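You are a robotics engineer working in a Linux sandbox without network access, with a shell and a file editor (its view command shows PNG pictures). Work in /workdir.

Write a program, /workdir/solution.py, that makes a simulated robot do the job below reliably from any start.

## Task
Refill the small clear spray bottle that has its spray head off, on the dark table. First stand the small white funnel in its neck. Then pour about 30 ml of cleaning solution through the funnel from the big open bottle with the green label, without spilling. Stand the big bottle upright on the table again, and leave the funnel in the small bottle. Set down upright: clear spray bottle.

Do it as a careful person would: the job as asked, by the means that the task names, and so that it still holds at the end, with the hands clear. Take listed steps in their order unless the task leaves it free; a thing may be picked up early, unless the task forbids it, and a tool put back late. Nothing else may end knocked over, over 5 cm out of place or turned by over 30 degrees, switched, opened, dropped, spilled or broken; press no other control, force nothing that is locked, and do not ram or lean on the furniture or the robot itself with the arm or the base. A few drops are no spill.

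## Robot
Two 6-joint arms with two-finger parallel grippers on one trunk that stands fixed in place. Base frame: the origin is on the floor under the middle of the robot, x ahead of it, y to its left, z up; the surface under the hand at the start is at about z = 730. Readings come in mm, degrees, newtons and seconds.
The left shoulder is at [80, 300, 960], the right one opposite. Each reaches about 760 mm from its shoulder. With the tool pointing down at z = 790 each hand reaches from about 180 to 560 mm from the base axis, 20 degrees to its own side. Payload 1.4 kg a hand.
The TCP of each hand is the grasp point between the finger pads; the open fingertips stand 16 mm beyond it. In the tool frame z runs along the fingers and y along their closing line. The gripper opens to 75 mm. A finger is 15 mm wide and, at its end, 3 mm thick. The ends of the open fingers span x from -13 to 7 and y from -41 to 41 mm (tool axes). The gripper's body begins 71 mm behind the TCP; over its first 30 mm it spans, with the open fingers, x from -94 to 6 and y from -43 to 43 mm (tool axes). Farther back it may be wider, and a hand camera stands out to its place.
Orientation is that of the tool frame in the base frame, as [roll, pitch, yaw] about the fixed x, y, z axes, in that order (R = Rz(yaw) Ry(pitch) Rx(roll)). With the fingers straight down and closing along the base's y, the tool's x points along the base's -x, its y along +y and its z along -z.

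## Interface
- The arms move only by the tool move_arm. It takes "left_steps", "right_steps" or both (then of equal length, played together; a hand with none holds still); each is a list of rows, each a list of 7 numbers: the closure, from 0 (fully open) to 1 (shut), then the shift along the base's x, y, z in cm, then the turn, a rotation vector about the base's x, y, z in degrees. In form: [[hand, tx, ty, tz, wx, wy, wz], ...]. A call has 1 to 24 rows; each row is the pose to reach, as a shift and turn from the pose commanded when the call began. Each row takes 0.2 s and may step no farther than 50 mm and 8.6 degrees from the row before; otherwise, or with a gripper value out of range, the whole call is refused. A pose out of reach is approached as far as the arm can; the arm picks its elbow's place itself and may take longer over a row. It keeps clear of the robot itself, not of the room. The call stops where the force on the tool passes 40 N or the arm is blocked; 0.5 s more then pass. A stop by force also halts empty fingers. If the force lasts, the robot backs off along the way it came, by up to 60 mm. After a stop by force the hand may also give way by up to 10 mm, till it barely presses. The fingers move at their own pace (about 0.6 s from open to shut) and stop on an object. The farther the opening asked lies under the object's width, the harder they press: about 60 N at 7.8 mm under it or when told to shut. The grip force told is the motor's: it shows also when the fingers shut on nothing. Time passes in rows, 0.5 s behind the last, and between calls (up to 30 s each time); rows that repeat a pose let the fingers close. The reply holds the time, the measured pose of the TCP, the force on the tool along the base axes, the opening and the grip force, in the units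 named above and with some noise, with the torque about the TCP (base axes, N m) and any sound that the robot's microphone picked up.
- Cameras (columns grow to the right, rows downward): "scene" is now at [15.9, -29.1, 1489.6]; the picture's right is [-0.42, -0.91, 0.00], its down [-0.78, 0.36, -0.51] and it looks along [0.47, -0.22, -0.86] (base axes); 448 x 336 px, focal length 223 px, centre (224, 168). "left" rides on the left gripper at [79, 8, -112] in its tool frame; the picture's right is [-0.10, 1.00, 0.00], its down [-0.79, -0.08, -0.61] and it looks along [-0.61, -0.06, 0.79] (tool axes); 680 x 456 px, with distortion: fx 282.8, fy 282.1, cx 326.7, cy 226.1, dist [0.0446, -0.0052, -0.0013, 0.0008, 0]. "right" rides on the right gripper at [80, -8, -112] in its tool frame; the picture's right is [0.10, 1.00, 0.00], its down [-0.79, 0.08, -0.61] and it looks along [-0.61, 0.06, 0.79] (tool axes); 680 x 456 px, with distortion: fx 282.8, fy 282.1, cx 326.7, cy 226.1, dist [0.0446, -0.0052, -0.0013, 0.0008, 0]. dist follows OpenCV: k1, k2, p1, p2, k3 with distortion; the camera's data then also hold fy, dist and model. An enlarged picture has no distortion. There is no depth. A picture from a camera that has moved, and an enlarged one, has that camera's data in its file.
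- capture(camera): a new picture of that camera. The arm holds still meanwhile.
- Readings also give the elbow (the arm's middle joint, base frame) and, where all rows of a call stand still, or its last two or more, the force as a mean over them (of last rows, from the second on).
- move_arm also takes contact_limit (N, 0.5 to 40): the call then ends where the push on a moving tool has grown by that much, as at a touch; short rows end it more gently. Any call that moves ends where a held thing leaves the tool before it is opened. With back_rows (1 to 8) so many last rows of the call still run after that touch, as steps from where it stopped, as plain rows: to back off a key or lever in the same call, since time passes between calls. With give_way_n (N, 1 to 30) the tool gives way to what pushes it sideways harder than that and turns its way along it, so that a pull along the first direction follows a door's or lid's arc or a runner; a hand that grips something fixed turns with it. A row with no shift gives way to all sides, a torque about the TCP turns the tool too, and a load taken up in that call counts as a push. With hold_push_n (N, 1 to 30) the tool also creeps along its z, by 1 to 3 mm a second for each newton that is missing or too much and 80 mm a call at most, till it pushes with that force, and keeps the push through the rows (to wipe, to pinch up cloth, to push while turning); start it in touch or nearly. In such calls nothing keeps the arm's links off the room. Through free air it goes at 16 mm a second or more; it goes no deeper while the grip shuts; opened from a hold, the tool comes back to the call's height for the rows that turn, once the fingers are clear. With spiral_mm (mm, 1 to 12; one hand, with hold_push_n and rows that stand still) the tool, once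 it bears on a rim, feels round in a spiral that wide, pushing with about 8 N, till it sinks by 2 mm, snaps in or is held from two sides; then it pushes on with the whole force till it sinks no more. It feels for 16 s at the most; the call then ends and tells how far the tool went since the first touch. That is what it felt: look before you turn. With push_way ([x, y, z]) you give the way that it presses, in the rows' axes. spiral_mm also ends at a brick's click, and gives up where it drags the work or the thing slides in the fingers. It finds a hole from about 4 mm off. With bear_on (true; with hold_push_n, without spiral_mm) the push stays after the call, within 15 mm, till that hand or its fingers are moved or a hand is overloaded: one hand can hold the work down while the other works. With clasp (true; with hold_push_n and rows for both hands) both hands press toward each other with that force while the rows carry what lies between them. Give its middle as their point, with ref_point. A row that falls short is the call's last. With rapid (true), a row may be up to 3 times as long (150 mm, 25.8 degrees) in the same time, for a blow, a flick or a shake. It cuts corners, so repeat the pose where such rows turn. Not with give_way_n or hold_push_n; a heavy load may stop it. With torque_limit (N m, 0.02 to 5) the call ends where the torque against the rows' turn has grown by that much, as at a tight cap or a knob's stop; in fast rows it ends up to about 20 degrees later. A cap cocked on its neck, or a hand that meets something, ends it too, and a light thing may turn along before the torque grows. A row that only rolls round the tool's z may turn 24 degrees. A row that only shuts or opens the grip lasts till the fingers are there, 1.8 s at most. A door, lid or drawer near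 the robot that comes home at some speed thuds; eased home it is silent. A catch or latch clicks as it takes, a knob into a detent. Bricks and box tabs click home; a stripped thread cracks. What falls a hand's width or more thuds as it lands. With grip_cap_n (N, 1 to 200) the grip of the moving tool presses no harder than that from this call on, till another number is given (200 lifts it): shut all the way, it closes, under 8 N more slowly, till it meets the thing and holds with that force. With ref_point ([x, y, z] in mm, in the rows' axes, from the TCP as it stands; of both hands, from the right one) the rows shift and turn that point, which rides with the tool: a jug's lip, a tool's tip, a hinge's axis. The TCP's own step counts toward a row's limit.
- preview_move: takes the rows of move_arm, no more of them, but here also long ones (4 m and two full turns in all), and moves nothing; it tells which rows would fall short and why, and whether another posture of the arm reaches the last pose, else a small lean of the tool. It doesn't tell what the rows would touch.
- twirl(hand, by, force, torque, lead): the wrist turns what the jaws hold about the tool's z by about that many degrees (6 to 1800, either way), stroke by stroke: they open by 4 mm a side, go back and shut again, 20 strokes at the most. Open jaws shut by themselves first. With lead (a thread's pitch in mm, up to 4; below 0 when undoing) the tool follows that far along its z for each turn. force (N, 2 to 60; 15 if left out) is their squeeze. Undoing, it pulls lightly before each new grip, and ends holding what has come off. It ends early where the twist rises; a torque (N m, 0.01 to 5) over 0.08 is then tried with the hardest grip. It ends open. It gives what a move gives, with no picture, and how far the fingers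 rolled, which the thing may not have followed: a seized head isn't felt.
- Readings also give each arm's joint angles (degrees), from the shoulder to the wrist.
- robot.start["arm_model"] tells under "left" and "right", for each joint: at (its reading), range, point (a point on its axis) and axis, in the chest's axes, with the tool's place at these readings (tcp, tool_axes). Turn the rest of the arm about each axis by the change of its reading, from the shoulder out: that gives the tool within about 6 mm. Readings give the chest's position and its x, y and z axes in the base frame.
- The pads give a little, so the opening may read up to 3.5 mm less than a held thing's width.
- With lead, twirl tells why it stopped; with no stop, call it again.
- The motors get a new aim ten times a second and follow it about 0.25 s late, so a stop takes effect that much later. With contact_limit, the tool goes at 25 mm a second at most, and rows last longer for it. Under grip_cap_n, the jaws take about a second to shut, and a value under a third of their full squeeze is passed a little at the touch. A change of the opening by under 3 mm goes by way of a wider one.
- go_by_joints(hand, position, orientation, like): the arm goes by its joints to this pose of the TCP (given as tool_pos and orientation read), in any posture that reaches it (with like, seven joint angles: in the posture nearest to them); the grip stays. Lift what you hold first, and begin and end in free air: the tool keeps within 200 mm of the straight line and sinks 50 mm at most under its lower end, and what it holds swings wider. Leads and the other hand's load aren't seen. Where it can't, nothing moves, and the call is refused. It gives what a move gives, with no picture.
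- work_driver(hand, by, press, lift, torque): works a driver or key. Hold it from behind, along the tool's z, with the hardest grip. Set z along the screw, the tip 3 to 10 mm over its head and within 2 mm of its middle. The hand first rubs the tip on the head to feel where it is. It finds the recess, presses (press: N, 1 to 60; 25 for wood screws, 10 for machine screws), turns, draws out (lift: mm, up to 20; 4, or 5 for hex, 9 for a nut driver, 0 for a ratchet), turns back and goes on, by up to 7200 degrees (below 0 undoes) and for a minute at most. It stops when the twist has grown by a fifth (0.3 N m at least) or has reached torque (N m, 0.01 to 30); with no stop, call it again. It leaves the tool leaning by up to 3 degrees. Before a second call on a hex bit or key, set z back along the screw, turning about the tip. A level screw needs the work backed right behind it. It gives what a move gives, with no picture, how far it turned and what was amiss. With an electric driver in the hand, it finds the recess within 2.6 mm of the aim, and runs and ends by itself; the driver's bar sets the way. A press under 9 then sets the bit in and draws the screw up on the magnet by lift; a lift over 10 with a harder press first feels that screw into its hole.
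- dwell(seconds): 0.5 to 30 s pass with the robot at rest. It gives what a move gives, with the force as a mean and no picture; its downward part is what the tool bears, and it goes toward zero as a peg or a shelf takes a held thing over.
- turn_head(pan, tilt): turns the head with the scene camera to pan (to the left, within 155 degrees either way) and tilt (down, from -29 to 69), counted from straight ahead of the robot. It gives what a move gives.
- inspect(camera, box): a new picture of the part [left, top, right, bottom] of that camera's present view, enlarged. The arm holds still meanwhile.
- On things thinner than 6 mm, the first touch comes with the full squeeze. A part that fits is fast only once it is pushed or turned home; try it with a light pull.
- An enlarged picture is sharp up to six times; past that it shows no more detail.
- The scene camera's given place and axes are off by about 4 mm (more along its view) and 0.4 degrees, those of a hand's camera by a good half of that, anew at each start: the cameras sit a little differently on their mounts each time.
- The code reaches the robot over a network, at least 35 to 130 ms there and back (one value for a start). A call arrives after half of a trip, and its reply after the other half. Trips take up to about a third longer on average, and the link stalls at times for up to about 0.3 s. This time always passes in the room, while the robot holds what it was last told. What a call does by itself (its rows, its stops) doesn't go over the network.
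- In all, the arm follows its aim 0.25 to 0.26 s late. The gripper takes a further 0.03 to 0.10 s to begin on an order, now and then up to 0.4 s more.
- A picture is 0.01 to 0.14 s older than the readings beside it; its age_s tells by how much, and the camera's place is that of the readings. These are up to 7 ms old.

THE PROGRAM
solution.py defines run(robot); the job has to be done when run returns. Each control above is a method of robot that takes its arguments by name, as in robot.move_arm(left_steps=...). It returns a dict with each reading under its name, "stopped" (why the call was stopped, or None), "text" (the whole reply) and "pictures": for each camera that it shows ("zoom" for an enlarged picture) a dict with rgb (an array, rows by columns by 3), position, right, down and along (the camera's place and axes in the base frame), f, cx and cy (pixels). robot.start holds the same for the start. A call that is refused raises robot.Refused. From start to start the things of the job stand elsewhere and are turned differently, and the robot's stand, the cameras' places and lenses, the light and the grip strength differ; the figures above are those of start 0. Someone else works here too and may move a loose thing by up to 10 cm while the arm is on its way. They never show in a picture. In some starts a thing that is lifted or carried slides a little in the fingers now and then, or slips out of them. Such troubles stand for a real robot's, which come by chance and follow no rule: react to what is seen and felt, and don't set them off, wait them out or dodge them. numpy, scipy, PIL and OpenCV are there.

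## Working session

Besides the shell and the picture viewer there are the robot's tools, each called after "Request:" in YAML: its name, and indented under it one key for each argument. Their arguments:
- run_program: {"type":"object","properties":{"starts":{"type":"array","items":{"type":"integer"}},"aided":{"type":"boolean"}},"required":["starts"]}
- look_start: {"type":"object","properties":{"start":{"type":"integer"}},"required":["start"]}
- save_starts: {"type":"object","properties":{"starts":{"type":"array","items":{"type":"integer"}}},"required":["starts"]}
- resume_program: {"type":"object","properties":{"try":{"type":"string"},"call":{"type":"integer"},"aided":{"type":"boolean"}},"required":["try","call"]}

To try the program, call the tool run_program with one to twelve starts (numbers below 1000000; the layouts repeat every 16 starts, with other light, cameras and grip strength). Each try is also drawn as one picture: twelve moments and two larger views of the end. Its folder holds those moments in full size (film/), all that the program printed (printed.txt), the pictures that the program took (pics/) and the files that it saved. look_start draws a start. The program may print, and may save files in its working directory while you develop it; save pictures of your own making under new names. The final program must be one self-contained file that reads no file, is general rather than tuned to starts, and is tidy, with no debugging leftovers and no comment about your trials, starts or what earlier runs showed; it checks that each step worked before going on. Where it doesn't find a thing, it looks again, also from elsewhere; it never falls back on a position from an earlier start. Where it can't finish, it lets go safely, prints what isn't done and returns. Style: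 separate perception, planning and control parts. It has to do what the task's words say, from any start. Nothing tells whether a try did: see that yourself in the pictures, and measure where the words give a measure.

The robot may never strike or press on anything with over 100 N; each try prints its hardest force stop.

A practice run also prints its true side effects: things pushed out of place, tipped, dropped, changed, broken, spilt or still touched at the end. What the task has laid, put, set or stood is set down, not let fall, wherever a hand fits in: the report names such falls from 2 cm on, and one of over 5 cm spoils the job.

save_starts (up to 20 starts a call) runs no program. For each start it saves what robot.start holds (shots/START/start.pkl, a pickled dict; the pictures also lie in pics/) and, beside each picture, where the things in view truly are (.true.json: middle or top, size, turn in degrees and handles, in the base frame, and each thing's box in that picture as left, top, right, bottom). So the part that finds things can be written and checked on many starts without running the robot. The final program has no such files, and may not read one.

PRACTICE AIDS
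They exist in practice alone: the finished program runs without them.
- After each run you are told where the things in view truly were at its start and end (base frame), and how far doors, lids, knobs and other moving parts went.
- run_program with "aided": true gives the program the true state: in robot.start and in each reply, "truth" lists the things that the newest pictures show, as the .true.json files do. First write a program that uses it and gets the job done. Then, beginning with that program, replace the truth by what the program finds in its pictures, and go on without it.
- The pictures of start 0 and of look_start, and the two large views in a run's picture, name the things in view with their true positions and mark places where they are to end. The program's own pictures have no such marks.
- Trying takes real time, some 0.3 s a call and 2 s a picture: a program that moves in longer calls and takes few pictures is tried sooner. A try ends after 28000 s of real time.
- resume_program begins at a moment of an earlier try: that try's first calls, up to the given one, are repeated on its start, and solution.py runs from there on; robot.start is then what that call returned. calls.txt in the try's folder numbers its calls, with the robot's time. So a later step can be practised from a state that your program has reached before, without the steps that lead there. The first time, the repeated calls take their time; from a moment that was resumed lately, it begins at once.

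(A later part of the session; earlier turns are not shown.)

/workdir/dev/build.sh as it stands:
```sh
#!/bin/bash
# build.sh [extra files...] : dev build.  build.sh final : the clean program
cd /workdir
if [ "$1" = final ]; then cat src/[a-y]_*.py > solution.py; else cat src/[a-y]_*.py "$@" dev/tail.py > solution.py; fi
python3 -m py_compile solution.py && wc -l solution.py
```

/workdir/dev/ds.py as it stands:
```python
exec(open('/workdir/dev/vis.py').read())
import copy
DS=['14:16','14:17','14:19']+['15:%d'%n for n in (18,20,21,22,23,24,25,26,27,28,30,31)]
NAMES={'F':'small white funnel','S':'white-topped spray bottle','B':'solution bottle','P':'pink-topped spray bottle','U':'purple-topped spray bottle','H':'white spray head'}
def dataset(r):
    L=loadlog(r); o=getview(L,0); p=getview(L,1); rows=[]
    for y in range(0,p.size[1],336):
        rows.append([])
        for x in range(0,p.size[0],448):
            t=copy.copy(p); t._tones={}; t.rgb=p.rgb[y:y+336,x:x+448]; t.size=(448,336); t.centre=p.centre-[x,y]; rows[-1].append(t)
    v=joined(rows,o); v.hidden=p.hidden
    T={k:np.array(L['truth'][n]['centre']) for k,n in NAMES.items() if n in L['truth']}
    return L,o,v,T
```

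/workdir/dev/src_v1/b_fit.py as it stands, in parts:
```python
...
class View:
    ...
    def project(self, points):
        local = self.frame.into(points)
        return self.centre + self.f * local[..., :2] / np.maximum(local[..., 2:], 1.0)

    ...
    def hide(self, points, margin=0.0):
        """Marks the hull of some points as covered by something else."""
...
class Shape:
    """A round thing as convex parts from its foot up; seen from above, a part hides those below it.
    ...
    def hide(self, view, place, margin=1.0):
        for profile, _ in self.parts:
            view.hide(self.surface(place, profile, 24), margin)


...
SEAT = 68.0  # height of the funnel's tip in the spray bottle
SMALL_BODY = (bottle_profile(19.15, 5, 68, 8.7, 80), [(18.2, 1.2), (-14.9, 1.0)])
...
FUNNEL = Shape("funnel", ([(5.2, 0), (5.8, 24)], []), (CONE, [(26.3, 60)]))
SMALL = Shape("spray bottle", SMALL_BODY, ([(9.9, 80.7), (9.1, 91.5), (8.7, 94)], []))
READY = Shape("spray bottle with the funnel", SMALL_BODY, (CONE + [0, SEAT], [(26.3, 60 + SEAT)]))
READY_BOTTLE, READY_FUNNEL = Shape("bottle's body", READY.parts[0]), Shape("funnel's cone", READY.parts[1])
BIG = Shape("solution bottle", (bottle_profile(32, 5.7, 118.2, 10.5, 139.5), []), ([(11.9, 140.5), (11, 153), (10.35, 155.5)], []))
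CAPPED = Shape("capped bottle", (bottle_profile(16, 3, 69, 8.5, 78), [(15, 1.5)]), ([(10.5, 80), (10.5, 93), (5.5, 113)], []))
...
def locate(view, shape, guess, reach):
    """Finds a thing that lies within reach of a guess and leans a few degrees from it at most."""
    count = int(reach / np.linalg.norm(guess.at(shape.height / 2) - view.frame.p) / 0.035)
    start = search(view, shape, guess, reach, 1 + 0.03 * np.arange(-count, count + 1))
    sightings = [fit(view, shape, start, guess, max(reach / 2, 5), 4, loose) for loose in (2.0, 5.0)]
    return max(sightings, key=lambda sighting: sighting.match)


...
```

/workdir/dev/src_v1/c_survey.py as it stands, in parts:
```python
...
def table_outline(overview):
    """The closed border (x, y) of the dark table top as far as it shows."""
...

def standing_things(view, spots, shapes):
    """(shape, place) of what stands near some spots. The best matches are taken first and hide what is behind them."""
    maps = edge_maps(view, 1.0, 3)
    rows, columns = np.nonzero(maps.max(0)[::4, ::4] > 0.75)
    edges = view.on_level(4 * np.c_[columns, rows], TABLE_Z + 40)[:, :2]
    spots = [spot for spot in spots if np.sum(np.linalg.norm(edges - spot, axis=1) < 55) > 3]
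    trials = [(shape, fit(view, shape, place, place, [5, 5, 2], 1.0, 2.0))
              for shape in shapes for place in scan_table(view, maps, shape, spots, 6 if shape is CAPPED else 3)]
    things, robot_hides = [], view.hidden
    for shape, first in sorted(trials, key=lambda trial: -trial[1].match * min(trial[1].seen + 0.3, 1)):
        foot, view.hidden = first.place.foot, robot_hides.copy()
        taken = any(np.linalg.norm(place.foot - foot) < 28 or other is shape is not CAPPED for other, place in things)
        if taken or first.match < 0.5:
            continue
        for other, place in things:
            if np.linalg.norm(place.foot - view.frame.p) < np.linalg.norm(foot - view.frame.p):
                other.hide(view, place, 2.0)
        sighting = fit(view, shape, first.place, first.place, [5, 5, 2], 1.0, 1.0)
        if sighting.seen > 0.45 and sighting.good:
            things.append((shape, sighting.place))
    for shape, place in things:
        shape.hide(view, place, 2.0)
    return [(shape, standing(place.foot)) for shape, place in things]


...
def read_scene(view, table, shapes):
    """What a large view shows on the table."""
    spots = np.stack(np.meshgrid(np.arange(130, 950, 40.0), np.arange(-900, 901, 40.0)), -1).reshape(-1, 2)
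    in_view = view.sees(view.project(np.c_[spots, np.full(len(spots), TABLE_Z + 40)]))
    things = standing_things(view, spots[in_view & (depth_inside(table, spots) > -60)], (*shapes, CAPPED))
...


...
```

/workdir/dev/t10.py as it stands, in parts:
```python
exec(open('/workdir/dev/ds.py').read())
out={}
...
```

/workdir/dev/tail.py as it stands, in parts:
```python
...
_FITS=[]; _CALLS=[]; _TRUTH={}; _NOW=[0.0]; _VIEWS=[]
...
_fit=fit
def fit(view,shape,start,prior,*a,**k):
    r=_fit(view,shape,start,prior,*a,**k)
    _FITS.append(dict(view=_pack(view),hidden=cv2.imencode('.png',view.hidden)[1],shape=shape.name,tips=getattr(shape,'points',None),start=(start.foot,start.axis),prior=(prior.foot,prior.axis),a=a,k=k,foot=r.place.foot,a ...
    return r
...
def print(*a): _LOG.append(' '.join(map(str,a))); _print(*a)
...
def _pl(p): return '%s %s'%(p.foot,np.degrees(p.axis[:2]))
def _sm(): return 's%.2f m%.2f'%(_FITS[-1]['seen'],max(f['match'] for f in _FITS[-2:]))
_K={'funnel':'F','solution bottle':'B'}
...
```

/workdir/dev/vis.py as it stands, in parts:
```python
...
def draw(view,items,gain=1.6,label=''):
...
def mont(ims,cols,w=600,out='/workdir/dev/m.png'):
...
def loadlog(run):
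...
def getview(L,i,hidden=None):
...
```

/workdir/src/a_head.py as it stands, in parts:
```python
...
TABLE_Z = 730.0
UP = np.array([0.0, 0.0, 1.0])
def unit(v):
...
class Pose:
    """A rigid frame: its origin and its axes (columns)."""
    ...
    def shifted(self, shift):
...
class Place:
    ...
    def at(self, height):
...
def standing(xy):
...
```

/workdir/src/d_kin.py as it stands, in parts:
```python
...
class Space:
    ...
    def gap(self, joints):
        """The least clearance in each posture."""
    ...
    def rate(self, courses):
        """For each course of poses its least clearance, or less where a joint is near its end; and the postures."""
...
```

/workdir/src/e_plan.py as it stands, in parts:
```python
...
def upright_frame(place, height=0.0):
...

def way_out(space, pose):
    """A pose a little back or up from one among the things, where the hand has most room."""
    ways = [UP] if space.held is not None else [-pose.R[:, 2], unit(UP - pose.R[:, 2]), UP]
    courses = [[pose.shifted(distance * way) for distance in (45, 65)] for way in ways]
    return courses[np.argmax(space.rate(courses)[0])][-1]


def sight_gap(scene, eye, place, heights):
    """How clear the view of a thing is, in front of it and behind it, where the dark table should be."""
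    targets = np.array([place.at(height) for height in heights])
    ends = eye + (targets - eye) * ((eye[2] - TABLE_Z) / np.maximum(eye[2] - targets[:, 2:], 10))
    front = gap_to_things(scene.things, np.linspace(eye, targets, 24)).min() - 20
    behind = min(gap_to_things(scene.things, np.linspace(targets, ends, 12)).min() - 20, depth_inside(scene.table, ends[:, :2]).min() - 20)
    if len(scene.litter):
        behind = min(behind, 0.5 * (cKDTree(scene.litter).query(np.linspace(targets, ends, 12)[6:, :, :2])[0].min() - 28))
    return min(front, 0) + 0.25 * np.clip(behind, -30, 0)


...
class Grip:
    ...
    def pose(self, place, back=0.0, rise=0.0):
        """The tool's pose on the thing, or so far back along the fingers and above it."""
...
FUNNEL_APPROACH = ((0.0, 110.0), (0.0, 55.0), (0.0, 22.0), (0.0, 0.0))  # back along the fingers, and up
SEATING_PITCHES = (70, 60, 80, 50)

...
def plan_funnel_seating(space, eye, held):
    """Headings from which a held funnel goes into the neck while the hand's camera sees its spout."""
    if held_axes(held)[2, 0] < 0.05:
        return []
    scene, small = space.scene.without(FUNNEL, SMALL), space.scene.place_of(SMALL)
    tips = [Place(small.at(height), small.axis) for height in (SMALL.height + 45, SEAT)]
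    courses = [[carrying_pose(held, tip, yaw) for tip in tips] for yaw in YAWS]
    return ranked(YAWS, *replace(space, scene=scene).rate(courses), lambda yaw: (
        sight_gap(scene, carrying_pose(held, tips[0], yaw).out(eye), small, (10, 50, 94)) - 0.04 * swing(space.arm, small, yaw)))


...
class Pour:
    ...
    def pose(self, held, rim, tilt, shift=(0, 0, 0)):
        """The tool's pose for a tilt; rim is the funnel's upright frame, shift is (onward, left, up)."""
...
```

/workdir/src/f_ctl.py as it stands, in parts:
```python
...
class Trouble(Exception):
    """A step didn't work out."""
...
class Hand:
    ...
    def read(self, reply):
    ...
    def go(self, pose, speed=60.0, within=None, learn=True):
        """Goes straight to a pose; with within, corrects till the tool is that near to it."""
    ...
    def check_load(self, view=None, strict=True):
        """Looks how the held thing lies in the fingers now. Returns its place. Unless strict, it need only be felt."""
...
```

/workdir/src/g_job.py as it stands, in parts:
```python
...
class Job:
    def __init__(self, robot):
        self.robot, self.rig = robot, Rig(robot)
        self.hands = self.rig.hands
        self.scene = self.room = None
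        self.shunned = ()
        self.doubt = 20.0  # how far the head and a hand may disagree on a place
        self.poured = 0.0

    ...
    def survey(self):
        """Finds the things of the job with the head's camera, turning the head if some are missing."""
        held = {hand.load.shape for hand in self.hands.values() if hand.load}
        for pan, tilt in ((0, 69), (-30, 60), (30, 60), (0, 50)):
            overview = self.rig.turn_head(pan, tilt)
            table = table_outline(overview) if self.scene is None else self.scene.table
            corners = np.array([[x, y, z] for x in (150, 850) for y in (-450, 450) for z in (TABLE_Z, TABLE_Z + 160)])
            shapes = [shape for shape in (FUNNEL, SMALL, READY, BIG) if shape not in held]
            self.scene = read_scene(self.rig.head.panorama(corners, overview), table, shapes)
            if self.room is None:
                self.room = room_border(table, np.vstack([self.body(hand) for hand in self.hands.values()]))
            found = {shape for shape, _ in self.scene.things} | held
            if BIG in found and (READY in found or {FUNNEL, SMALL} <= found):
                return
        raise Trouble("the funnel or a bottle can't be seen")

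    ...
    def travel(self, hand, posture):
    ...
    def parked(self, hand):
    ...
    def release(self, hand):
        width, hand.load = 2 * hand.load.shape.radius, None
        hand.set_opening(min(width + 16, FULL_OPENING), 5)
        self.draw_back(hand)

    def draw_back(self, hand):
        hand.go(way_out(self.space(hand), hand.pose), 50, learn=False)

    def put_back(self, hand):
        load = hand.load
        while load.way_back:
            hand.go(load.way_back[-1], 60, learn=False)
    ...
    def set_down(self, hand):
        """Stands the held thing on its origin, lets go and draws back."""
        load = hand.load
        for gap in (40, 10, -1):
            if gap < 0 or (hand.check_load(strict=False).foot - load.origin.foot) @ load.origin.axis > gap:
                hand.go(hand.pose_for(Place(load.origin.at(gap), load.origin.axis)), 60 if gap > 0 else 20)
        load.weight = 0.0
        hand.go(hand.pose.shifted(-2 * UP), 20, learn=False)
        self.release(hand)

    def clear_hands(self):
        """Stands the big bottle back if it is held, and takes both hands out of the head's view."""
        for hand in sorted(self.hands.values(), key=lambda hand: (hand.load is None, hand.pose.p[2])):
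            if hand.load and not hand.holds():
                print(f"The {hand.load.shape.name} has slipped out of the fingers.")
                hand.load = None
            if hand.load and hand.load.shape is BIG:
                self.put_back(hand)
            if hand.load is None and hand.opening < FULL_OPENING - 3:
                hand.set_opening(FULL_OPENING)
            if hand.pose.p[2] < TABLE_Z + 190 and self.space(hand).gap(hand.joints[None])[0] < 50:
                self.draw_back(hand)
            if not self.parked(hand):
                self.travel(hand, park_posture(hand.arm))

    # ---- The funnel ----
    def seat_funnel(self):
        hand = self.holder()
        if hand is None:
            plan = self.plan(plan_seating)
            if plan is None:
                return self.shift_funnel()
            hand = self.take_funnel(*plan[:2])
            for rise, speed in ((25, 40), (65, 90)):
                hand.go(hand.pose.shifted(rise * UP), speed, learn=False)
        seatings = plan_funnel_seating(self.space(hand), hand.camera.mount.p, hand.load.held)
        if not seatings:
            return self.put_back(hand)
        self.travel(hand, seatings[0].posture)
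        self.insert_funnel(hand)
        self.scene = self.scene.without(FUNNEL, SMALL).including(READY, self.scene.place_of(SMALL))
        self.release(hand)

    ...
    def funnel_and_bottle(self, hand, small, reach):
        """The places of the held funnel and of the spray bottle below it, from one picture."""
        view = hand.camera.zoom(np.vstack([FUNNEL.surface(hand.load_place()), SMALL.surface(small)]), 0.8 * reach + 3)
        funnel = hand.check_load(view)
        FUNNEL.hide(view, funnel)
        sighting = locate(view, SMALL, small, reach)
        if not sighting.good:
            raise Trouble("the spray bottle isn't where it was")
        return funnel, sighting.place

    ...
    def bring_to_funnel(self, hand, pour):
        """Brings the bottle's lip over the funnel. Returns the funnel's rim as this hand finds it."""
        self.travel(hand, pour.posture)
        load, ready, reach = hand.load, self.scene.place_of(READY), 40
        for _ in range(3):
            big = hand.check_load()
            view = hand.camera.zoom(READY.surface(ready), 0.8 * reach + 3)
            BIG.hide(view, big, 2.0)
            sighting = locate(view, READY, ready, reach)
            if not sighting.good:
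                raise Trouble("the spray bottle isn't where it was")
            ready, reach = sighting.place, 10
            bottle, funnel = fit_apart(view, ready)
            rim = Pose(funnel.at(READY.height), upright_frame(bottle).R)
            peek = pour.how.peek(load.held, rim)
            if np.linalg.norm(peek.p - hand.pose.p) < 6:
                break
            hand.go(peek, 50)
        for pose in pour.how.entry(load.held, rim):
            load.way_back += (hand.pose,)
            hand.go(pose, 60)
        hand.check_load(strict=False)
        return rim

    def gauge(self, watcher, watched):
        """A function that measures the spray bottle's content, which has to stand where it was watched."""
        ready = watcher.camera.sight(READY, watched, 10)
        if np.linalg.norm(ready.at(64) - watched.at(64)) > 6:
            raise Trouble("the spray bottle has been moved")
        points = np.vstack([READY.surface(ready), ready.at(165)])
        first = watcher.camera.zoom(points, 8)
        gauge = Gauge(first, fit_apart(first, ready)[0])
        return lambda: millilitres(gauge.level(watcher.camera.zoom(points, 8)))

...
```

View /workdir/dev/m.png

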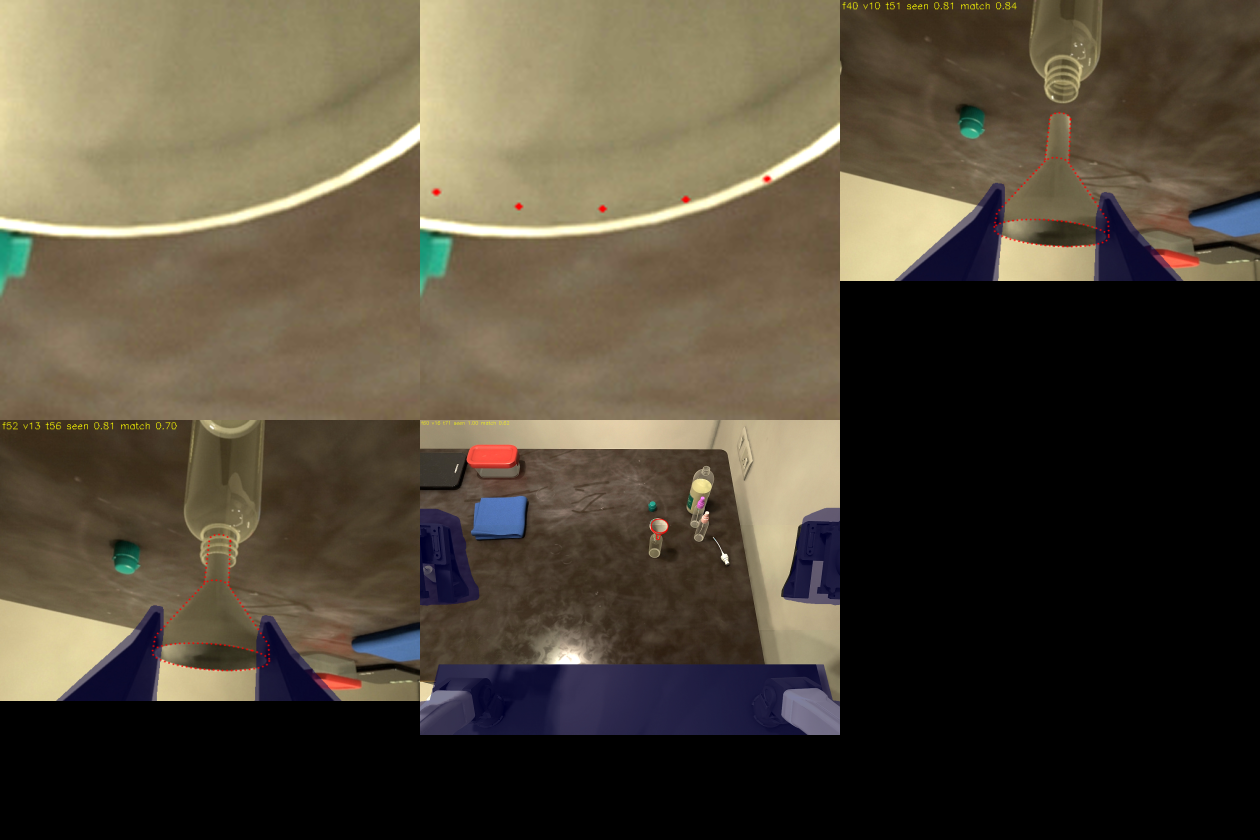

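```bash
cd /workdir; cat > dev/ed.py <<'E'
def sub(f,a,b,n=1):
    f=f if '/' in f else __import__('glob').glob('/workdir/src/%s_*.py'%f)[0]
    s=open(f).read(); assert a in s,(f,a); open(f,'w').write(s.replace(a,b) if n==0 else s.replace(a,b,n))
def cut(f,a,b,new):
    f=f if '/' in f else __import__('glob').glob('/workdir/src/%s_*.py'%f)[0]
    s=open(f).read(); i=s.index(a); j=s.index(b,i) if b else len(s); open(f,'w').write(s[:i]+new+s[j:])
E
python3 - <<'E'
exec(open('/workdir/dev/ed.py').read())
cut('b','    return max(sightings, key=lambda sighting: sighting.match)\n','def fit(view','''    return judged(view, shape, max(sightings, key=lambda sighting: sighting.match))


def fit_apart(view, ready):
    """Sightings of the spray bottle and of the funnel, which may lean in its neck, from their common place."""
    hidden = view.hidden.copy()
    funnel = fit(view, READY_FUNNEL, ready, ready, 3, 5, loose=3.0)
    READY_FUNNEL.hide(view, funnel.place)
    bottle = fit(view, READY_BOTTLE, ready, ready, 3, 2, loose=1.5)
    view.hidden = hidden
    return bottle, funnel


def judged(view, shape, sighting):
    """A sighting whose match allows for a funnel that leans in the neck."""
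    if shape is not READY:
        return sighting
    return replace(sighting, match=max(sighting.match, np.mean([part.match for part in fit_apart(view, sighting.place)])))


''')
sub('c','''def standing_things(view''','''def with_one_funnel(view, trials):
    """Drops the trials that go against the better guess: the funnel stands in the spray bottle, or it doesn't."""
    bottles = [sighting for shape, sighting in trials if shape in (SMALL, READY)]
    if not bottles or all(shape is not READY for shape, _ in trials):
        return trials
    cone = fit_apart(view, max(bottles, key=lambda sighting: sighting.match).place)[1]
    seated = cone.good and all(cone.match > sighting.match for shape, sighting in trials if shape is FUNNEL)
    return [trial for trial in trials if trial[0] not in ((FUNNEL, SMALL) if seated else (READY,))]


def standing_things(view''')
sub('c','''    for shape, first in sorted(trials, key''','''    for shape, first in sorted(with_one_funnel(view, trials), key''')
sub('c','''if taken or first.match < 0.5:''','''if taken or first.match < 0.45:''')
sub('c','''        sighting = fit(view, shape, first.place, first.place, [5, 5, 2], 1.0, 1.0)
''','''        sighting = judged(view, shape, fit(view, shape, first.place, first.place, [5, 5, 2], 1.0, 1.0))
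''')
sub('e','SEATING_PITCHES = (70, 60, 80, 50)','SEATING_PITCHES = (70, 62, 80, 55, 48)')
sub('e','(SMALL.height + 45, SEAT)','(SMALL.height + 33, SEAT)')
cut('e','def way_out(','def sight_gap(','''def way_out(space, pose):
    """A pose a little back or up from one among the things, where the hand has most room; or None."""
    ways = [UP] if space.held is not None else [-pose.R[:, 2], unit(UP - pose.R[:, 2]), UP]
    for distances in ((45, 65), (25, 35)):
        courses = [[pose.shifted(distance * way) for distance in distances] for way in ways]
        room = space.rate(courses)[0]
        if room.max() > -50:
            return courses[np.argmax(room)][-1]
    return None


''')
sub('g','''        self.draw_back(hand)

    def draw_back(self, hand):
        hand.go(way_out(self.space(hand), hand.pose), 50, learn=False)
''','''
    def draw_back(self, hand):
        space = self.space(hand)
        if hand.pose.p[2] < TABLE_Z + 190 and space.gap(hand.joints[None])[0] < 40:
            hand.go(way_out(space, hand.pose) or hand.pose, 50, learn=False)
''')
sub('g','''            if hand.pose.p[2] < TABLE_Z + 190 and self.space(hand).gap(hand.joints[None])[0] < 50:
                self.draw_back(hand)
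            if not self.parked(hand):
''','''            if not self.parked(hand):
                self.draw_back(hand)
''')
sub('g','Stands the held thing on its origin, lets go and draws back.','Stands the held thing on its origin and lets go.')
sub('g','''            return self.put_back(hand)
        self.travel(hand, seatings''','''            self.put_back(hand)
            raise Trouble("this grip can't bring the funnel to the spray bottle")
        self.travel(hand, seatings''')
sub('g','self.doubt = 20.0','self.doubt = 25.0')
sub('g','funnel = hand.check_load(view)','funnel = hand.check_load(view, strict=reach > 20)')
sub('g','rim = Pose(funnel.at(READY.height), upright_frame(bottle).R)','rim = Pose(funnel.place.at(READY.height), upright_frame(bottle.place).R)')
sub('g','fit_apart(first, ready)[0])','fit_apart(first, ready)[0].place)')
sub('g','''            shapes = [shape for shape in (FUNNEL, SMALL, READY, BIG) if shape not in held]
''','')
sub('g','''        for pan, tilt in ((0, 69)''','''        shapes = (SMALL, BIG) if FUNNEL in held else (FUNNEL, SMALL, READY, BIG)
        for pan, tilt in ((0, 69)''')
sub('/workdir/dev/tail.py',"""def _sm(): return 's%.2f m%.2f'%(_FITS[-1]['seen'],max(f['match'] for f in _FITS[-2:]))""","""def _sm(): return 's%.2f m%.2f'%(_FITS[-1]['seen'],max(f['match'] for f in _FITS[-2:]))+(' (rigid %.2f cone %.2f body %.2f)'%tuple(f['match'] for f in _FITS[-3:]) if _FITS[-1]['shape']=="bottle's body" else '')""")
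E
cat > dev/t17.py <<'E'
# re-run read_scene on logged panoramas: t17.py run:start ...
exec(open('/workdir/dev/vis.py').read())
for run in sys.argv[1:]:
    L=loadlog(run); prev=None; seen=set()
    pans=[i for i,v in enumerate(L['views']) if v['cam']=='scene' and i and L['views'][i-1]['cam']=='scene' and v['f']>2*L['views'][i-1]['f']]
    for i in pans[:4]:
        first=next(F for F in L['fits'] if F['view']==i)
        v=getview(L,i,first['hidden']); table=table_outline(getview(L,0)); t0=time.time()
        sc=read_scene(v,table,(FUNNEL,SMALL,READY,BIG))
        print(run,i,[(a.name[:6]+a.name[-2:],b.foot[:2].round().tolist()) for a,b in sc.things],'%.1fs'%(time.time()-t0))
E
python3 dev/t17.py 20:43 17 20:41; OMP_NUM_THREADS=1 timeout 400 python3 dev/t10.py 2>&1 | tail -20 | cut -c1-220
```

```text
20:43 1 [('spray le', [567.0, -75.0]), ('cappedle', [683.0, -215.0]), ('cappedle', [627.0, -223.0]), ('solutile', [759.0, -224.0]), ('funnelel', [591.0, 43.0])] 20.9s
20:43 16 [('cappedle', [627.0, -223.0]), ('cappedle', [683.0, -215.0]), ('solutile', [759.0, -224.0]), ('spray el', [567.0, -75.0])] 17.8s
20:43 20 [('cappedle', [627.0, -223.0]), ('cappedle', [683.0, -215.0]), ('solutile', [759.0, -224.0]), ('spray el', [567.0, -75.0])] 18.6s
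20:43 24 [('cappedle', [627.0, -223.0]), ('cappedle', [683.0, -215.0]), ('solutile', [759.0, -224.0]), ('spray el', [567.0, -75.0])] 18.0s
17 1 [('spray le', [412.0, -80.0]), ('solutile', [679.0, -226.0]), ('cappedle', [529.0, -149.0]), ('cappedle', [585.0, -140.0]), ('funnelel', [260.0, 10.0])] 20.0s
17 15 [('solutile', [679.0, -226.0]), ('cappedle', [585.0, -140.0]), ('cappedle', [529.0, -149.0]), ('spray el', [412.0, -81.0])] 14.7s
17 59 [('solutile', [681.0, -224.0]), ('cappedle', [529.0, -149.0]), ('cappedle', [585.0, -140.0])] 15.2s
20:41 1 [('cappedle', [452.0, -281.0]), ('cappedle', [509.0, -273.0]), ('spray le', [483.0, -193.0]), ('funnelel', [203.0, -2.0]), ('solutile', [697.0, -333.0])] 13.0s
20:41 6 [('cappedle', [509.0, -273.0]), ('cappedle', [452.0, -281.0]), ('solutile', [697.0, -333.0]), ('spray le', [483.0, -193.0]), ('funnelel', [203.0, -2.0])] 13.6s
14:16 211 16.0s spre:S  4 | sole:B  4 | cape:U  6 | cape:P  5 | funl:F  4
14:17 228 12.4s sole:B  8 | spre:S  7 | cape:U  8 | cape:P  8 | funl:F  7
14:19 18 8.8s sole:B  7 | cape:U  7 | spre:S  6 | cape:P  6 | funl:F  7
15:18 218 14.3s spre:S  3 | sole:B  3 | cape:P  4 | funl:F  4 | cape:U  4
15:20 223 16.7s cape:U  3 | sole:B  3 | spre:S  4 | cape:P  3 | funl:F  3
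15:21 226 13.9s spre:S  5 | cape:P  6 | cape:U  5 | funl:F  5 | sole:B  7
15:22 231 12.8s funl:F  7 | spre:S  8 | sole:B  9 | cape:U  9 | cape:P  9
15:23 287 14.1s funl:F  8 | sole:B 12 | spre:S  9 | cape:U 12 | cape:P 11
15:24 234 12.1s spre:S  4 | sole:B  3 | funl:F  5 | cape:P  4 | cape:U  5
15:25 228 11.9s spre:S  3 | cape:U  4 | cape:P  4 | funl:F  1 | sole:B  3
15:26 221 11.5s cape:P  3 | spre:S  3 | sole:B  2 | cape:- 57 | funl:F  3
15:27 207 13.4s sole:B  4 | spre:S  2 | funl:F  3 | cape:P  4 | cape:U  5
15:28 19 7.6s spre:S  6 | sole:B 10 | cape:U  8 | cape:P  7 | funl:F  9
15:30 222 12.1s sole:B  3 | cape:U  5 | spre:S  4 | cape:P  5 | funl:F  3
15:31 223 10.8s sole:B  7 | spre:S  5 | cape:P  6 | cape:U  6 | funl:F  5
```

```bash
cd /workdir; cat > /tmp/v.py <<'E'
exec(open('/workdir/dev/vis.py').read())
L=loadlog(17); ims=[]
for i in (15,59):
    first=next(F for F in L['fits'] if F['view']==i); v=getview(L,i,first['hidden'])
    for sh in (SMALL,READY,FUNNEL):
        for F in L['fits']:
            if F['view']==i and F['shape']==sh.name: print(i,sh.name,F['foot'],'%.2f'%F['match'])
    r=fit(v,READY,standing((412,-81)),standing((412,-81)),[5,5,2],1,2); b,f=fit_apart(v,r.place); print(r,b,f,sep='\n')
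    c=v.project(np.array([412,-80,800.])).astype(int)
    for items in ([],[(READY_BOTTLE,b.place,(0,0,255)),(READY_FUNNEL,f.place,(0,255,0))]):
        im=draw(v,items,2.0); ims.append(im[c[1]-70:c[1]+70,c[0]-60:c[0]+60])
mont(ims,4,300)
E
python3 /tmp/v.py
```

```text
15 spray bottle [411.95 -80.54 730.16] 0.82
15 spray bottle [ 531.74 -146.3   729.49] 0.47
15 spray bottle [ 586.55 -142.86  729.88] 0.51
15 spray bottle with the funnel [412.27 -80.48 729.46] 0.84
15 spray bottle with the funnel [ 531.81 -146.2   730.07] 0.35
15 spray bottle with the funnel [ 582.24 -143.02  730.17] 0.40
15 spray bottle with the funnel [412.57 -80.55 728.83] 0.84
15 funnel [454.22 -91.58 730.32] 0.52
15 funnel [ 544.02 -141.63  730.02] 0.40
15 funnel [ 577.36 -147.04  730.1 ] 0.40
15 funnel [454.22 -91.58 730.32] 0.00
Sighting(place=Place(foot=array([412.38, -80.53, 729.21]), axis=array([ 0.01, -0.  ,  1.  ])), seen=1.0, match=0.8512396812438965)
Sighting(place=Place(foot=array([412.37, -80.65, 729.34]), axis=array([-0.,  0.,  1.])), seen=0.8865248226950354, match=0.9599999785423279)
Sighting(place=Place(foot=array([409.11, -79.94, 727.72]), axis=array([ 0.04, -0.01,  1.  ])), seen=1.0, match=0.8508771657943726)
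59 spray bottle [ 531.82 -146.39  729.47] 0.43
59 spray bottle [ 586.63 -142.87  729.84] 0.47
59 spray bottle [411.44 -80.42 729.85] 0.54
59 spray bottle with the funnel [411.01 -80.14 731.34] 0.66
59 spray bottle with the funnel [ 532.15 -146.49  729.64] 0.41
59 spray bottle with the funnel [ 587.16 -137.08  729.85] 0.29
59 spray bottle with the funnel [410.55 -80.07 732.34] 0.67
59 funnel [454.38 -89.52 729.94] 0.57
59 funnel [ 544.62 -141.84  730.21] 0.37
59 funnel [ 578.3  -147.31  729.85] 0.37
59 funnel [454.38 -89.52 729.94] 0.00
Sighting(place=Place(foot=array([411.76, -80.38, 728.95]), axis=array([ 0.01, -0.  ,  1.  ])), seen=1.0, match=0.660670816898346)
Sighting(place=Place(foot=array([411.8 , -80.54, 728.71]), axis=array([ 0.02, -0.  ,  1.  ])), seen=0.8794326241134752, match=0.5767632126808167)
Sighting(place=Place(foot=array([409.35, -80.34, 727.75]), axis=array([ 0.04, -0.01,  1.  ])), seen=1.0, match=0.8508771657943726)
```

View /workdir/dev/m.png

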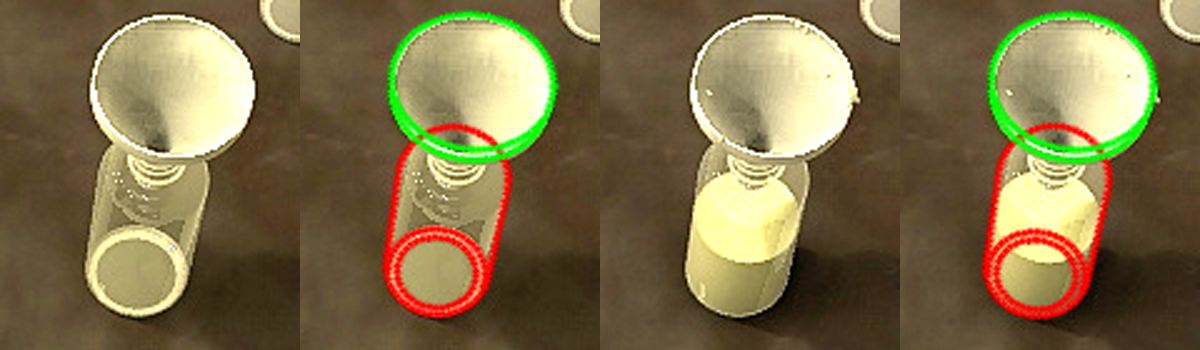

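```bash
cd /workdir; python3 - <<'E'
exec(open('/workdir/dev/ed.py').read())
sub('b','''    bottle = fit(view, READY_BOTTLE, ready, ready, 3, 2, loose=1.5)
''','''    bottle = fit(view, READY_BOTTLE, ready, ready, 3, 2, loose=1.5)
    if bottle.match < 0.75:
        bottle = fit(view, FILLED_BOTTLE, ready, ready, 3, 2, loose=1.5)
''')
sub('b','''BIG = Shape(''','''FILLED_BOTTLE = Shape("filled bottle's body", (SMALL_BODY[0], []))  # liquid hides the rings of the foot
BIG = Shape(''')
cut('c','    bottles = [sighting for shape','    return [trial for','''    cones = [fit_apart(view, sighting.place)[1] for shape, sighting in trials if shape is READY and sighting.match > 0.45]
    on_table = max((sighting.match for shape, sighting in trials if shape is FUNNEL), default=0)
    seated = any(cone.good and cone.match > on_table for cone in cones)
''')
sub('/workdir/dev/tail.py',"""if _FITS[-1]['shape']=="bottle's body" else""","""if "bottle's body" in _FITS[-1]['shape'] else""")
s=open('/workdir/dev/t17.py').read()
s=s.replace("for run in sys.argv","""_f=fit
def fit(v,sh,*a,**k):
    r=_f(v,sh,*a,**k)
    if os.environ.get('V') and sh not in (CAPPED,BIG): print('   ',sh.name,r.place.foot,'%.2f %.2f'%(r.seen,r.match))
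    return r
for run in sys.argv""").replace("pans[:4]","pans[int(os.environ.get('A',0)):4]")
open('/workdir/dev/t17.py','w').write(s)
E
A=2 V=1 python3 dev/t17.py 17; python3 -m cProfile -s cumtime dev/t17.py 20:41 | head -30 | cut -c1-150
```

```text
    funnel [454.54 -89.68 730.05] 1.00 0.55
    funnel [ 544.6  -141.86  730.15] 1.00 0.36
    funnel [ 577.35 -146.92  730.05] 1.00 0.43
    spray bottle [ 586.4  -142.92  730.01] 1.00 0.52
    spray bottle [ 532.01 -146.61  729.65] 1.00 0.45
    spray bottle [411.31 -80.44 730.06] 1.00 0.55
    spray bottle with the funnel [411.77 -80.38 728.91] 1.00 0.65
    spray bottle with the funnel [ 532.02 -146.3   729.88] 1.00 0.42
    spray bottle with the funnel [ 584.62 -140.27  729.74] 1.00 0.30
    funnel's cone [409.38 -80.34 727.72] 1.00 0.85
    bottle's body [411.82 -80.54 728.66] 0.88 0.58
    filled bottle's body [412.15 -80.62 727.93] 0.79 1.00
    spray bottle with the funnel [411.87 -80.49 728.74] 0.64 0.51
    funnel's cone [413.01 -81.22 728.39] 0.61 0.31
    bottle's body [411.88 -80.57 728.65] 0.86 0.57
    filled bottle's body [412.17 -80.64 727.95] 0.74 1.00
17 59 [('solutile', [681.0, -224.0]), ('cappedle', [529.0, -149.0]), ('cappedle', [585.0, -140.0]), ('spray el', [412.0, -80.0])] 13.1s
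20:41 1 [('cappedle', [452.0, -281.0]), ('cappedle', [509.0, -273.0]), ('spray le', [483.0, -193.0]), ('funnelel', [203.0, -2.0]), ('solutile', [697.0
20:41 6 [('cappedle', [509.0, -273.0]), ('cappedle', [452.0, -281.0]), ('solutile', [697.0, -333.0]), ('spray le', [483.0, -193.0]), ('funnelel', [203
         6678022 function calls (6661942 primitive calls) in 27.083 seconds

   Ordered by: cumulative time

   ncalls  tottime  percall  cumtime  percall filename:lineno(function)
    405/1    0.075    0.000   27.087   27.087 {built-in method builtins.exec}
        1    0.000    0.000   27.087   27.087 t17.py:1(<module>)
        2    0.001    0.001   26.186   13.093 <string>:525(read_scene)
        2    0.101    0.051   26.057   13.029 <string>:472(standing_things)
       10    2.784    0.278   19.184    1.918 <string>:446(scan_table)
     4345    1.437    0.000   13.210    0.003 <string>:227(outline)
    14663    0.343    0.000    7.029    0.000 <string>:220(loop)
    14699    0.364    0.000    4.632    0.000 <string>:215(surface)
    42289    2.543    0.000    4.490    0.000 <string>:123(project)
    14699    0.449    0.000    4.223    0.000 <string>:188(circle)
        2    3.002    1.501    3.591    1.796 <string>:310(edge_maps)
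    14699    0.193    0.000    3.315    0.000 <string>:49(across)
       50    0.001    0.000    3.020    0.060 t17.py:4(fit)
       50    0.135    0.003    3.018    0.060 <string>:380(fit)
    30498    0.872    0.000    2.595    0.000 numeric.py:1556(cross)
    23247    0.700    0.000    2.051    0.000 <string>:255(depth_inside)
    47306    1.968    0.000    1.997    0.000 <string>:64(into)
       57    0.005    0.000    1.971    0.035 __init__.py:1(<module>)
    91498    0.418    0.000    1.549    0.000 numeric.py:1482(moveaxis)
    64281    0.105    0.000    1.378    0.000 fromnumeric.py:51(_wrapfunc)
    83193    0.630    0.000    1.342    0.000 _linalg.py:2623(norm)
    52615    0.411    0.000    1.259    0.000 <string>:18(unit)
    45753    0.874    0.000    1.174    0.000 _index_tricks_impl.py:344(__getitem__)
```

```bash
cd /workdir; python3 - <<'E'
exec(open('/workdir/dev/ed.py').read())
sub('b','    hidden = view.hidden.copy()\n','    hidden, view.hidden = view.hidden, view.hidden.copy()\n')
E
A=2 V=1 python3 dev/t17.py 17 | tail -6; dev/build.sh
```

```text
    filled bottle's body [412.15 -80.62 727.93] 0.79 1.00
    spray bottle with the funnel [412.2  -80.46 727.73] 1.00 0.67
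    funnel's cone [410.2  -80.52 726.88] 1.00 0.85
    bottle's body [412.27 -80.63 727.65] 0.88 0.59
    filled bottle's body [412.59 -80.7  726.99] 0.79 1.00
17 59 [('solutile', [681.0, -224.0]), ('cappedle', [529.0, -149.0]), ('cappedle', [585.0, -140.0]), ('spray el', [412.0, -80.0])] 12.5s
1741 solution.py
```

Request:
run_program:
  starts: [43,41]
  aided: true

```text
start 43: the program ran to its end; ended at 692 s after 605 calls; force stops 0; side effects: none; picture: runs/021_start43/film.png
truly, at the start (base frame, mm): small white funnel middle [588.0, 36.0, 760.0], turned -113.0 degrees; white-topped spray bottle middle [564.0, -82.0, 777.0], turned -1.0 degrees; solution bottle middle [753.0, -231.0, 808.0], turned 94.0 degrees; dark table top [600.0, 242.0, 730.0], turned 180.0 degrees; blue spray button middle [470.0, 600.0, 837.0], slid to -0.0 (shut 0.0, open 5.0); blue spray head middle [470.0, 600.0, 805.0], turned 0.0 degrees; blue-topped spray bottle middle [470.0, 600.0, 776.0], turned 0.0 degrees; white spray button middle [522.0, -310.0, 740.0], slid to -0.0 (shut 0.0, open 5.0); pink spray button middle [625.0, -231.0, 837.0], slid to -0.0 (shut 0.0, open 5.0)
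truly, at the end (base frame, mm): small white funnel middle [652.0, -37.0, 746.0], turned -128.0 degrees; white-topped spray bottle middle [564.0, -82.0, 777.0], turned -1.0 degrees; solution bottle middle [753.0, -231.0, 808.0], turned 94.0 degrees; dark table top [600.0, 242.0, 730.0], turned 180.0 degrees
truly, parts that move: blue spray button slides from 0 (shut) to 5 (open) mm: -0 at the start, -0 to -0 on the way, -0 at the end; white spray button slides from 0 (shut) to 5 (open) mm: -0 at the start, -0 to -0 on the way, -0 at the end; pink spray button slides from 0 (shut) to 5 (open) mm: -0 at the start, -0 to -0 on the way, -0 at the end; flip lid of the solution bottle turns from 0 (shut) to 150 (open) degrees: -0 at the start, -0 to -0 on the way, -0 at the end; purple spray button slides from 0 (shut) to 5 (open) mm: -0 at the start, -0 to -0 on the way, -0 at the end; dip tube of the pink head turns from -32 (shut) to 32 (open) degrees: -0.1 at the start, -0.1 to -0.1 on the way, -0.1 at the end; dip tube of the purple head turns from -32 (shut) to 32 (open) degrees: -0.1 at the start, -0.1 to -0.1 on the way, -0.1 at the end; dip tube of the white head turns from -32 (shut) to 32 (open) degrees: -0.1 at the start, -0.1 to -0.1 on the way, -0.1 at the end
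Trouble: the funnel isn't where it was.
Trouble: the funnel or a bottle can't be seen.
Trouble: the funnel or a bottle can't be seen.
Trouble: the funnel or a bottle can't be seen.
Trouble: the funnel or a bottle can't be seen.
Trouble: the funnel or a bottle can't be seen.
Trouble: the funnel or a bottle can't be seen.
Trouble: the funnel or a bottle can't be seen.
Trouble: the funnel or a bottle can't be seen.
Trouble: the funnel or a bottle can't be seen.
Trouble: the funnel or a bottle can't be seen.
Trouble: the funnel or a bottle can't be seen.
Not done: the funnel isn't seen in the spray bottle; only 0 ml have been poured.
real 1581 cpu 581

start 41: the program ran to its end; ended at 794 s after 588 calls; force stops 0; side effects: spilled 67 ml or g; something was spilt; picture: runs/021_start41/film.png
truly, at the start (base frame, mm): small white funnel middle [203.0, -4.0, 760.0], turned 0.0 degrees; white-topped spray bottle middle [481.0, -194.0, 777.0], turned 100.0 degrees; solution bottle middle [693.0, -333.0, 808.0], turned 118.0 degrees; dark table top [600.0, 192.0, 730.0], turned -180.0 degrees; pink spray button middle [449.0, -281.0, 837.0], slid to -0.0 (shut 0.0, open 5.0); pink spray head middle [449.0, -281.0, 805.0], turned -140.0 degrees; purple spray button middle [506.0, -273.0, 837.0], slid to -0.0 (shut 0.0, open 5.0); purple spray head middle [506.0, -273.0, 805.0], turned -30.0 degrees; pink-topped spray bottle middle [449.0, -281.0, 776.0], turned -140.0 degrees; dip tube of the pink head middle [452.0, -279.0, 756.0], turned to -0.1 degrees (shut -32.0, open 32.0); dip tube of the white head middle [390.0, -251.0, 736.0], turned to 0.1 degrees (shut -32.0, open 32.0); purple-topped spray bottle middle [506.0, -273.0, 776.0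], turned -30.0 degrees; white spray head middle [344.0, -273.0, 740.0], turned 117.0 degrees; white spray button middle [316.0, -287.0, 740.0], slid to -0.0 (shut 0.0, open 5.0); blue spray head middle [470.0, 550.0, 805.0], turned 0.0 degrees; blue-topped spray bottle middle [470.0, 550.0, 776.0], turned 0.0 degrees
truly, at the end (base frame, mm): small white funnel middle [1031.0, -347.0, 760.0], turned -78.0 degrees; white-topped spray bottle middle [480.0, -191.0, 777.0], turned 96.0 degrees; solution bottle middle [695.0, -331.0, 808.0], turned 119.0 degrees; dark table top [600.0, 192.0, 730.0], turned -180.0 degrees; pink spray button middle [449.0, -281.0, 837.0], slid to -0.0 (shut 0.0, open 5.0); pink spray head middle [449.0, -281.0, 805.0], turned -140.0 degrees; white spray button middle [316.0, -287.0, 740.0], slid to -0.0 (shut 0.0, open 5.0); white spray head middle [344.0, -273.0, 740.0], turned 117.0 degrees; purple spray button middle [506.0, -273.0, 837.0], slid to -0.0 (shut 0.0, open 5.0); dip tube of the white head middle [390.0, -251.0, 736.0], turned to 0.1 degrees (shut -32.0, open 32.0); purple spray head middle [506.0, -273.0, 805.0], turned -30.0 degrees; pink-topped spray bottle middle [449.0, -281.0, 776.0], turned -140.0 degrees; dip tube of the pink head middle [452.0, -279.0, 756.0], turned to -0.1 degrees (shut -32.0, open 32.0); purple-topped spray bottle middle [506.0, -273.0, 776.0], turned -30.0 degrees; blue spray head middle [470.0, 550.0, 805.0], turned 0.0 degrees
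truly, parts that move: pink spray button slides from 0 (shut) to 5 (open) mm: -0 at the start, -0 to -0 on the way, -0 at the end; purple spray button slides from 0 (shut) to 5 (open) mm: -0 at the start, -0 to -0 on the way, -0 at the end; dip tube of the pink head turns from -32 (shut) to 32 (open) degrees: -0.1 at the start, -0.1 to -0.1 on the way, -0.1 at the end; dip tube of the white head turns from -32 (shut) to 32 (open) degrees: 0.1 at the start, 0.1 to 0.1 on the way, 0.1 at the end; white spray button slides from 0 (shut) to 5 (open) mm: -0 at the start, -0 to -0 on the way, -0 at the end; flip lid of the solution bottle turns from 0 (shut) to 150 (open) degrees: -0 at the start, -0 to -0 on the way, -0 at the end; dip tube of the purple head turns from -32 (shut) to 32 (open) degrees: -0.1 at the start, -0.1 to -0.1 on the way, -0.1 at the end; blue spray button slides from 0 (shut) to 5 (open) mm: -0 at the start, -0 to -0 on the way, -0 at the end
Trouble: the funnel seems to have been moved.
Trouble: too little runs out of the solution bottle.
Trouble: the funnel or a bottle can't be seen.
Trouble: the funnel or a bottle can't be seen.
Trouble: the funnel or a bottle can't be seen.
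Trouble: the funnel or a bottle can't be seen.
Trouble: the funnel or a bottle can't be seen.
Trouble: the funnel or a bottle can't be seen.
Trouble: the funnel or a bottle can't be seen.
Trouble: the funnel or a bottle can't be seen.
Not done: the funnel isn't seen in the spray bottle; only 0 ml have been poured.
real 2213 cpu 502
```

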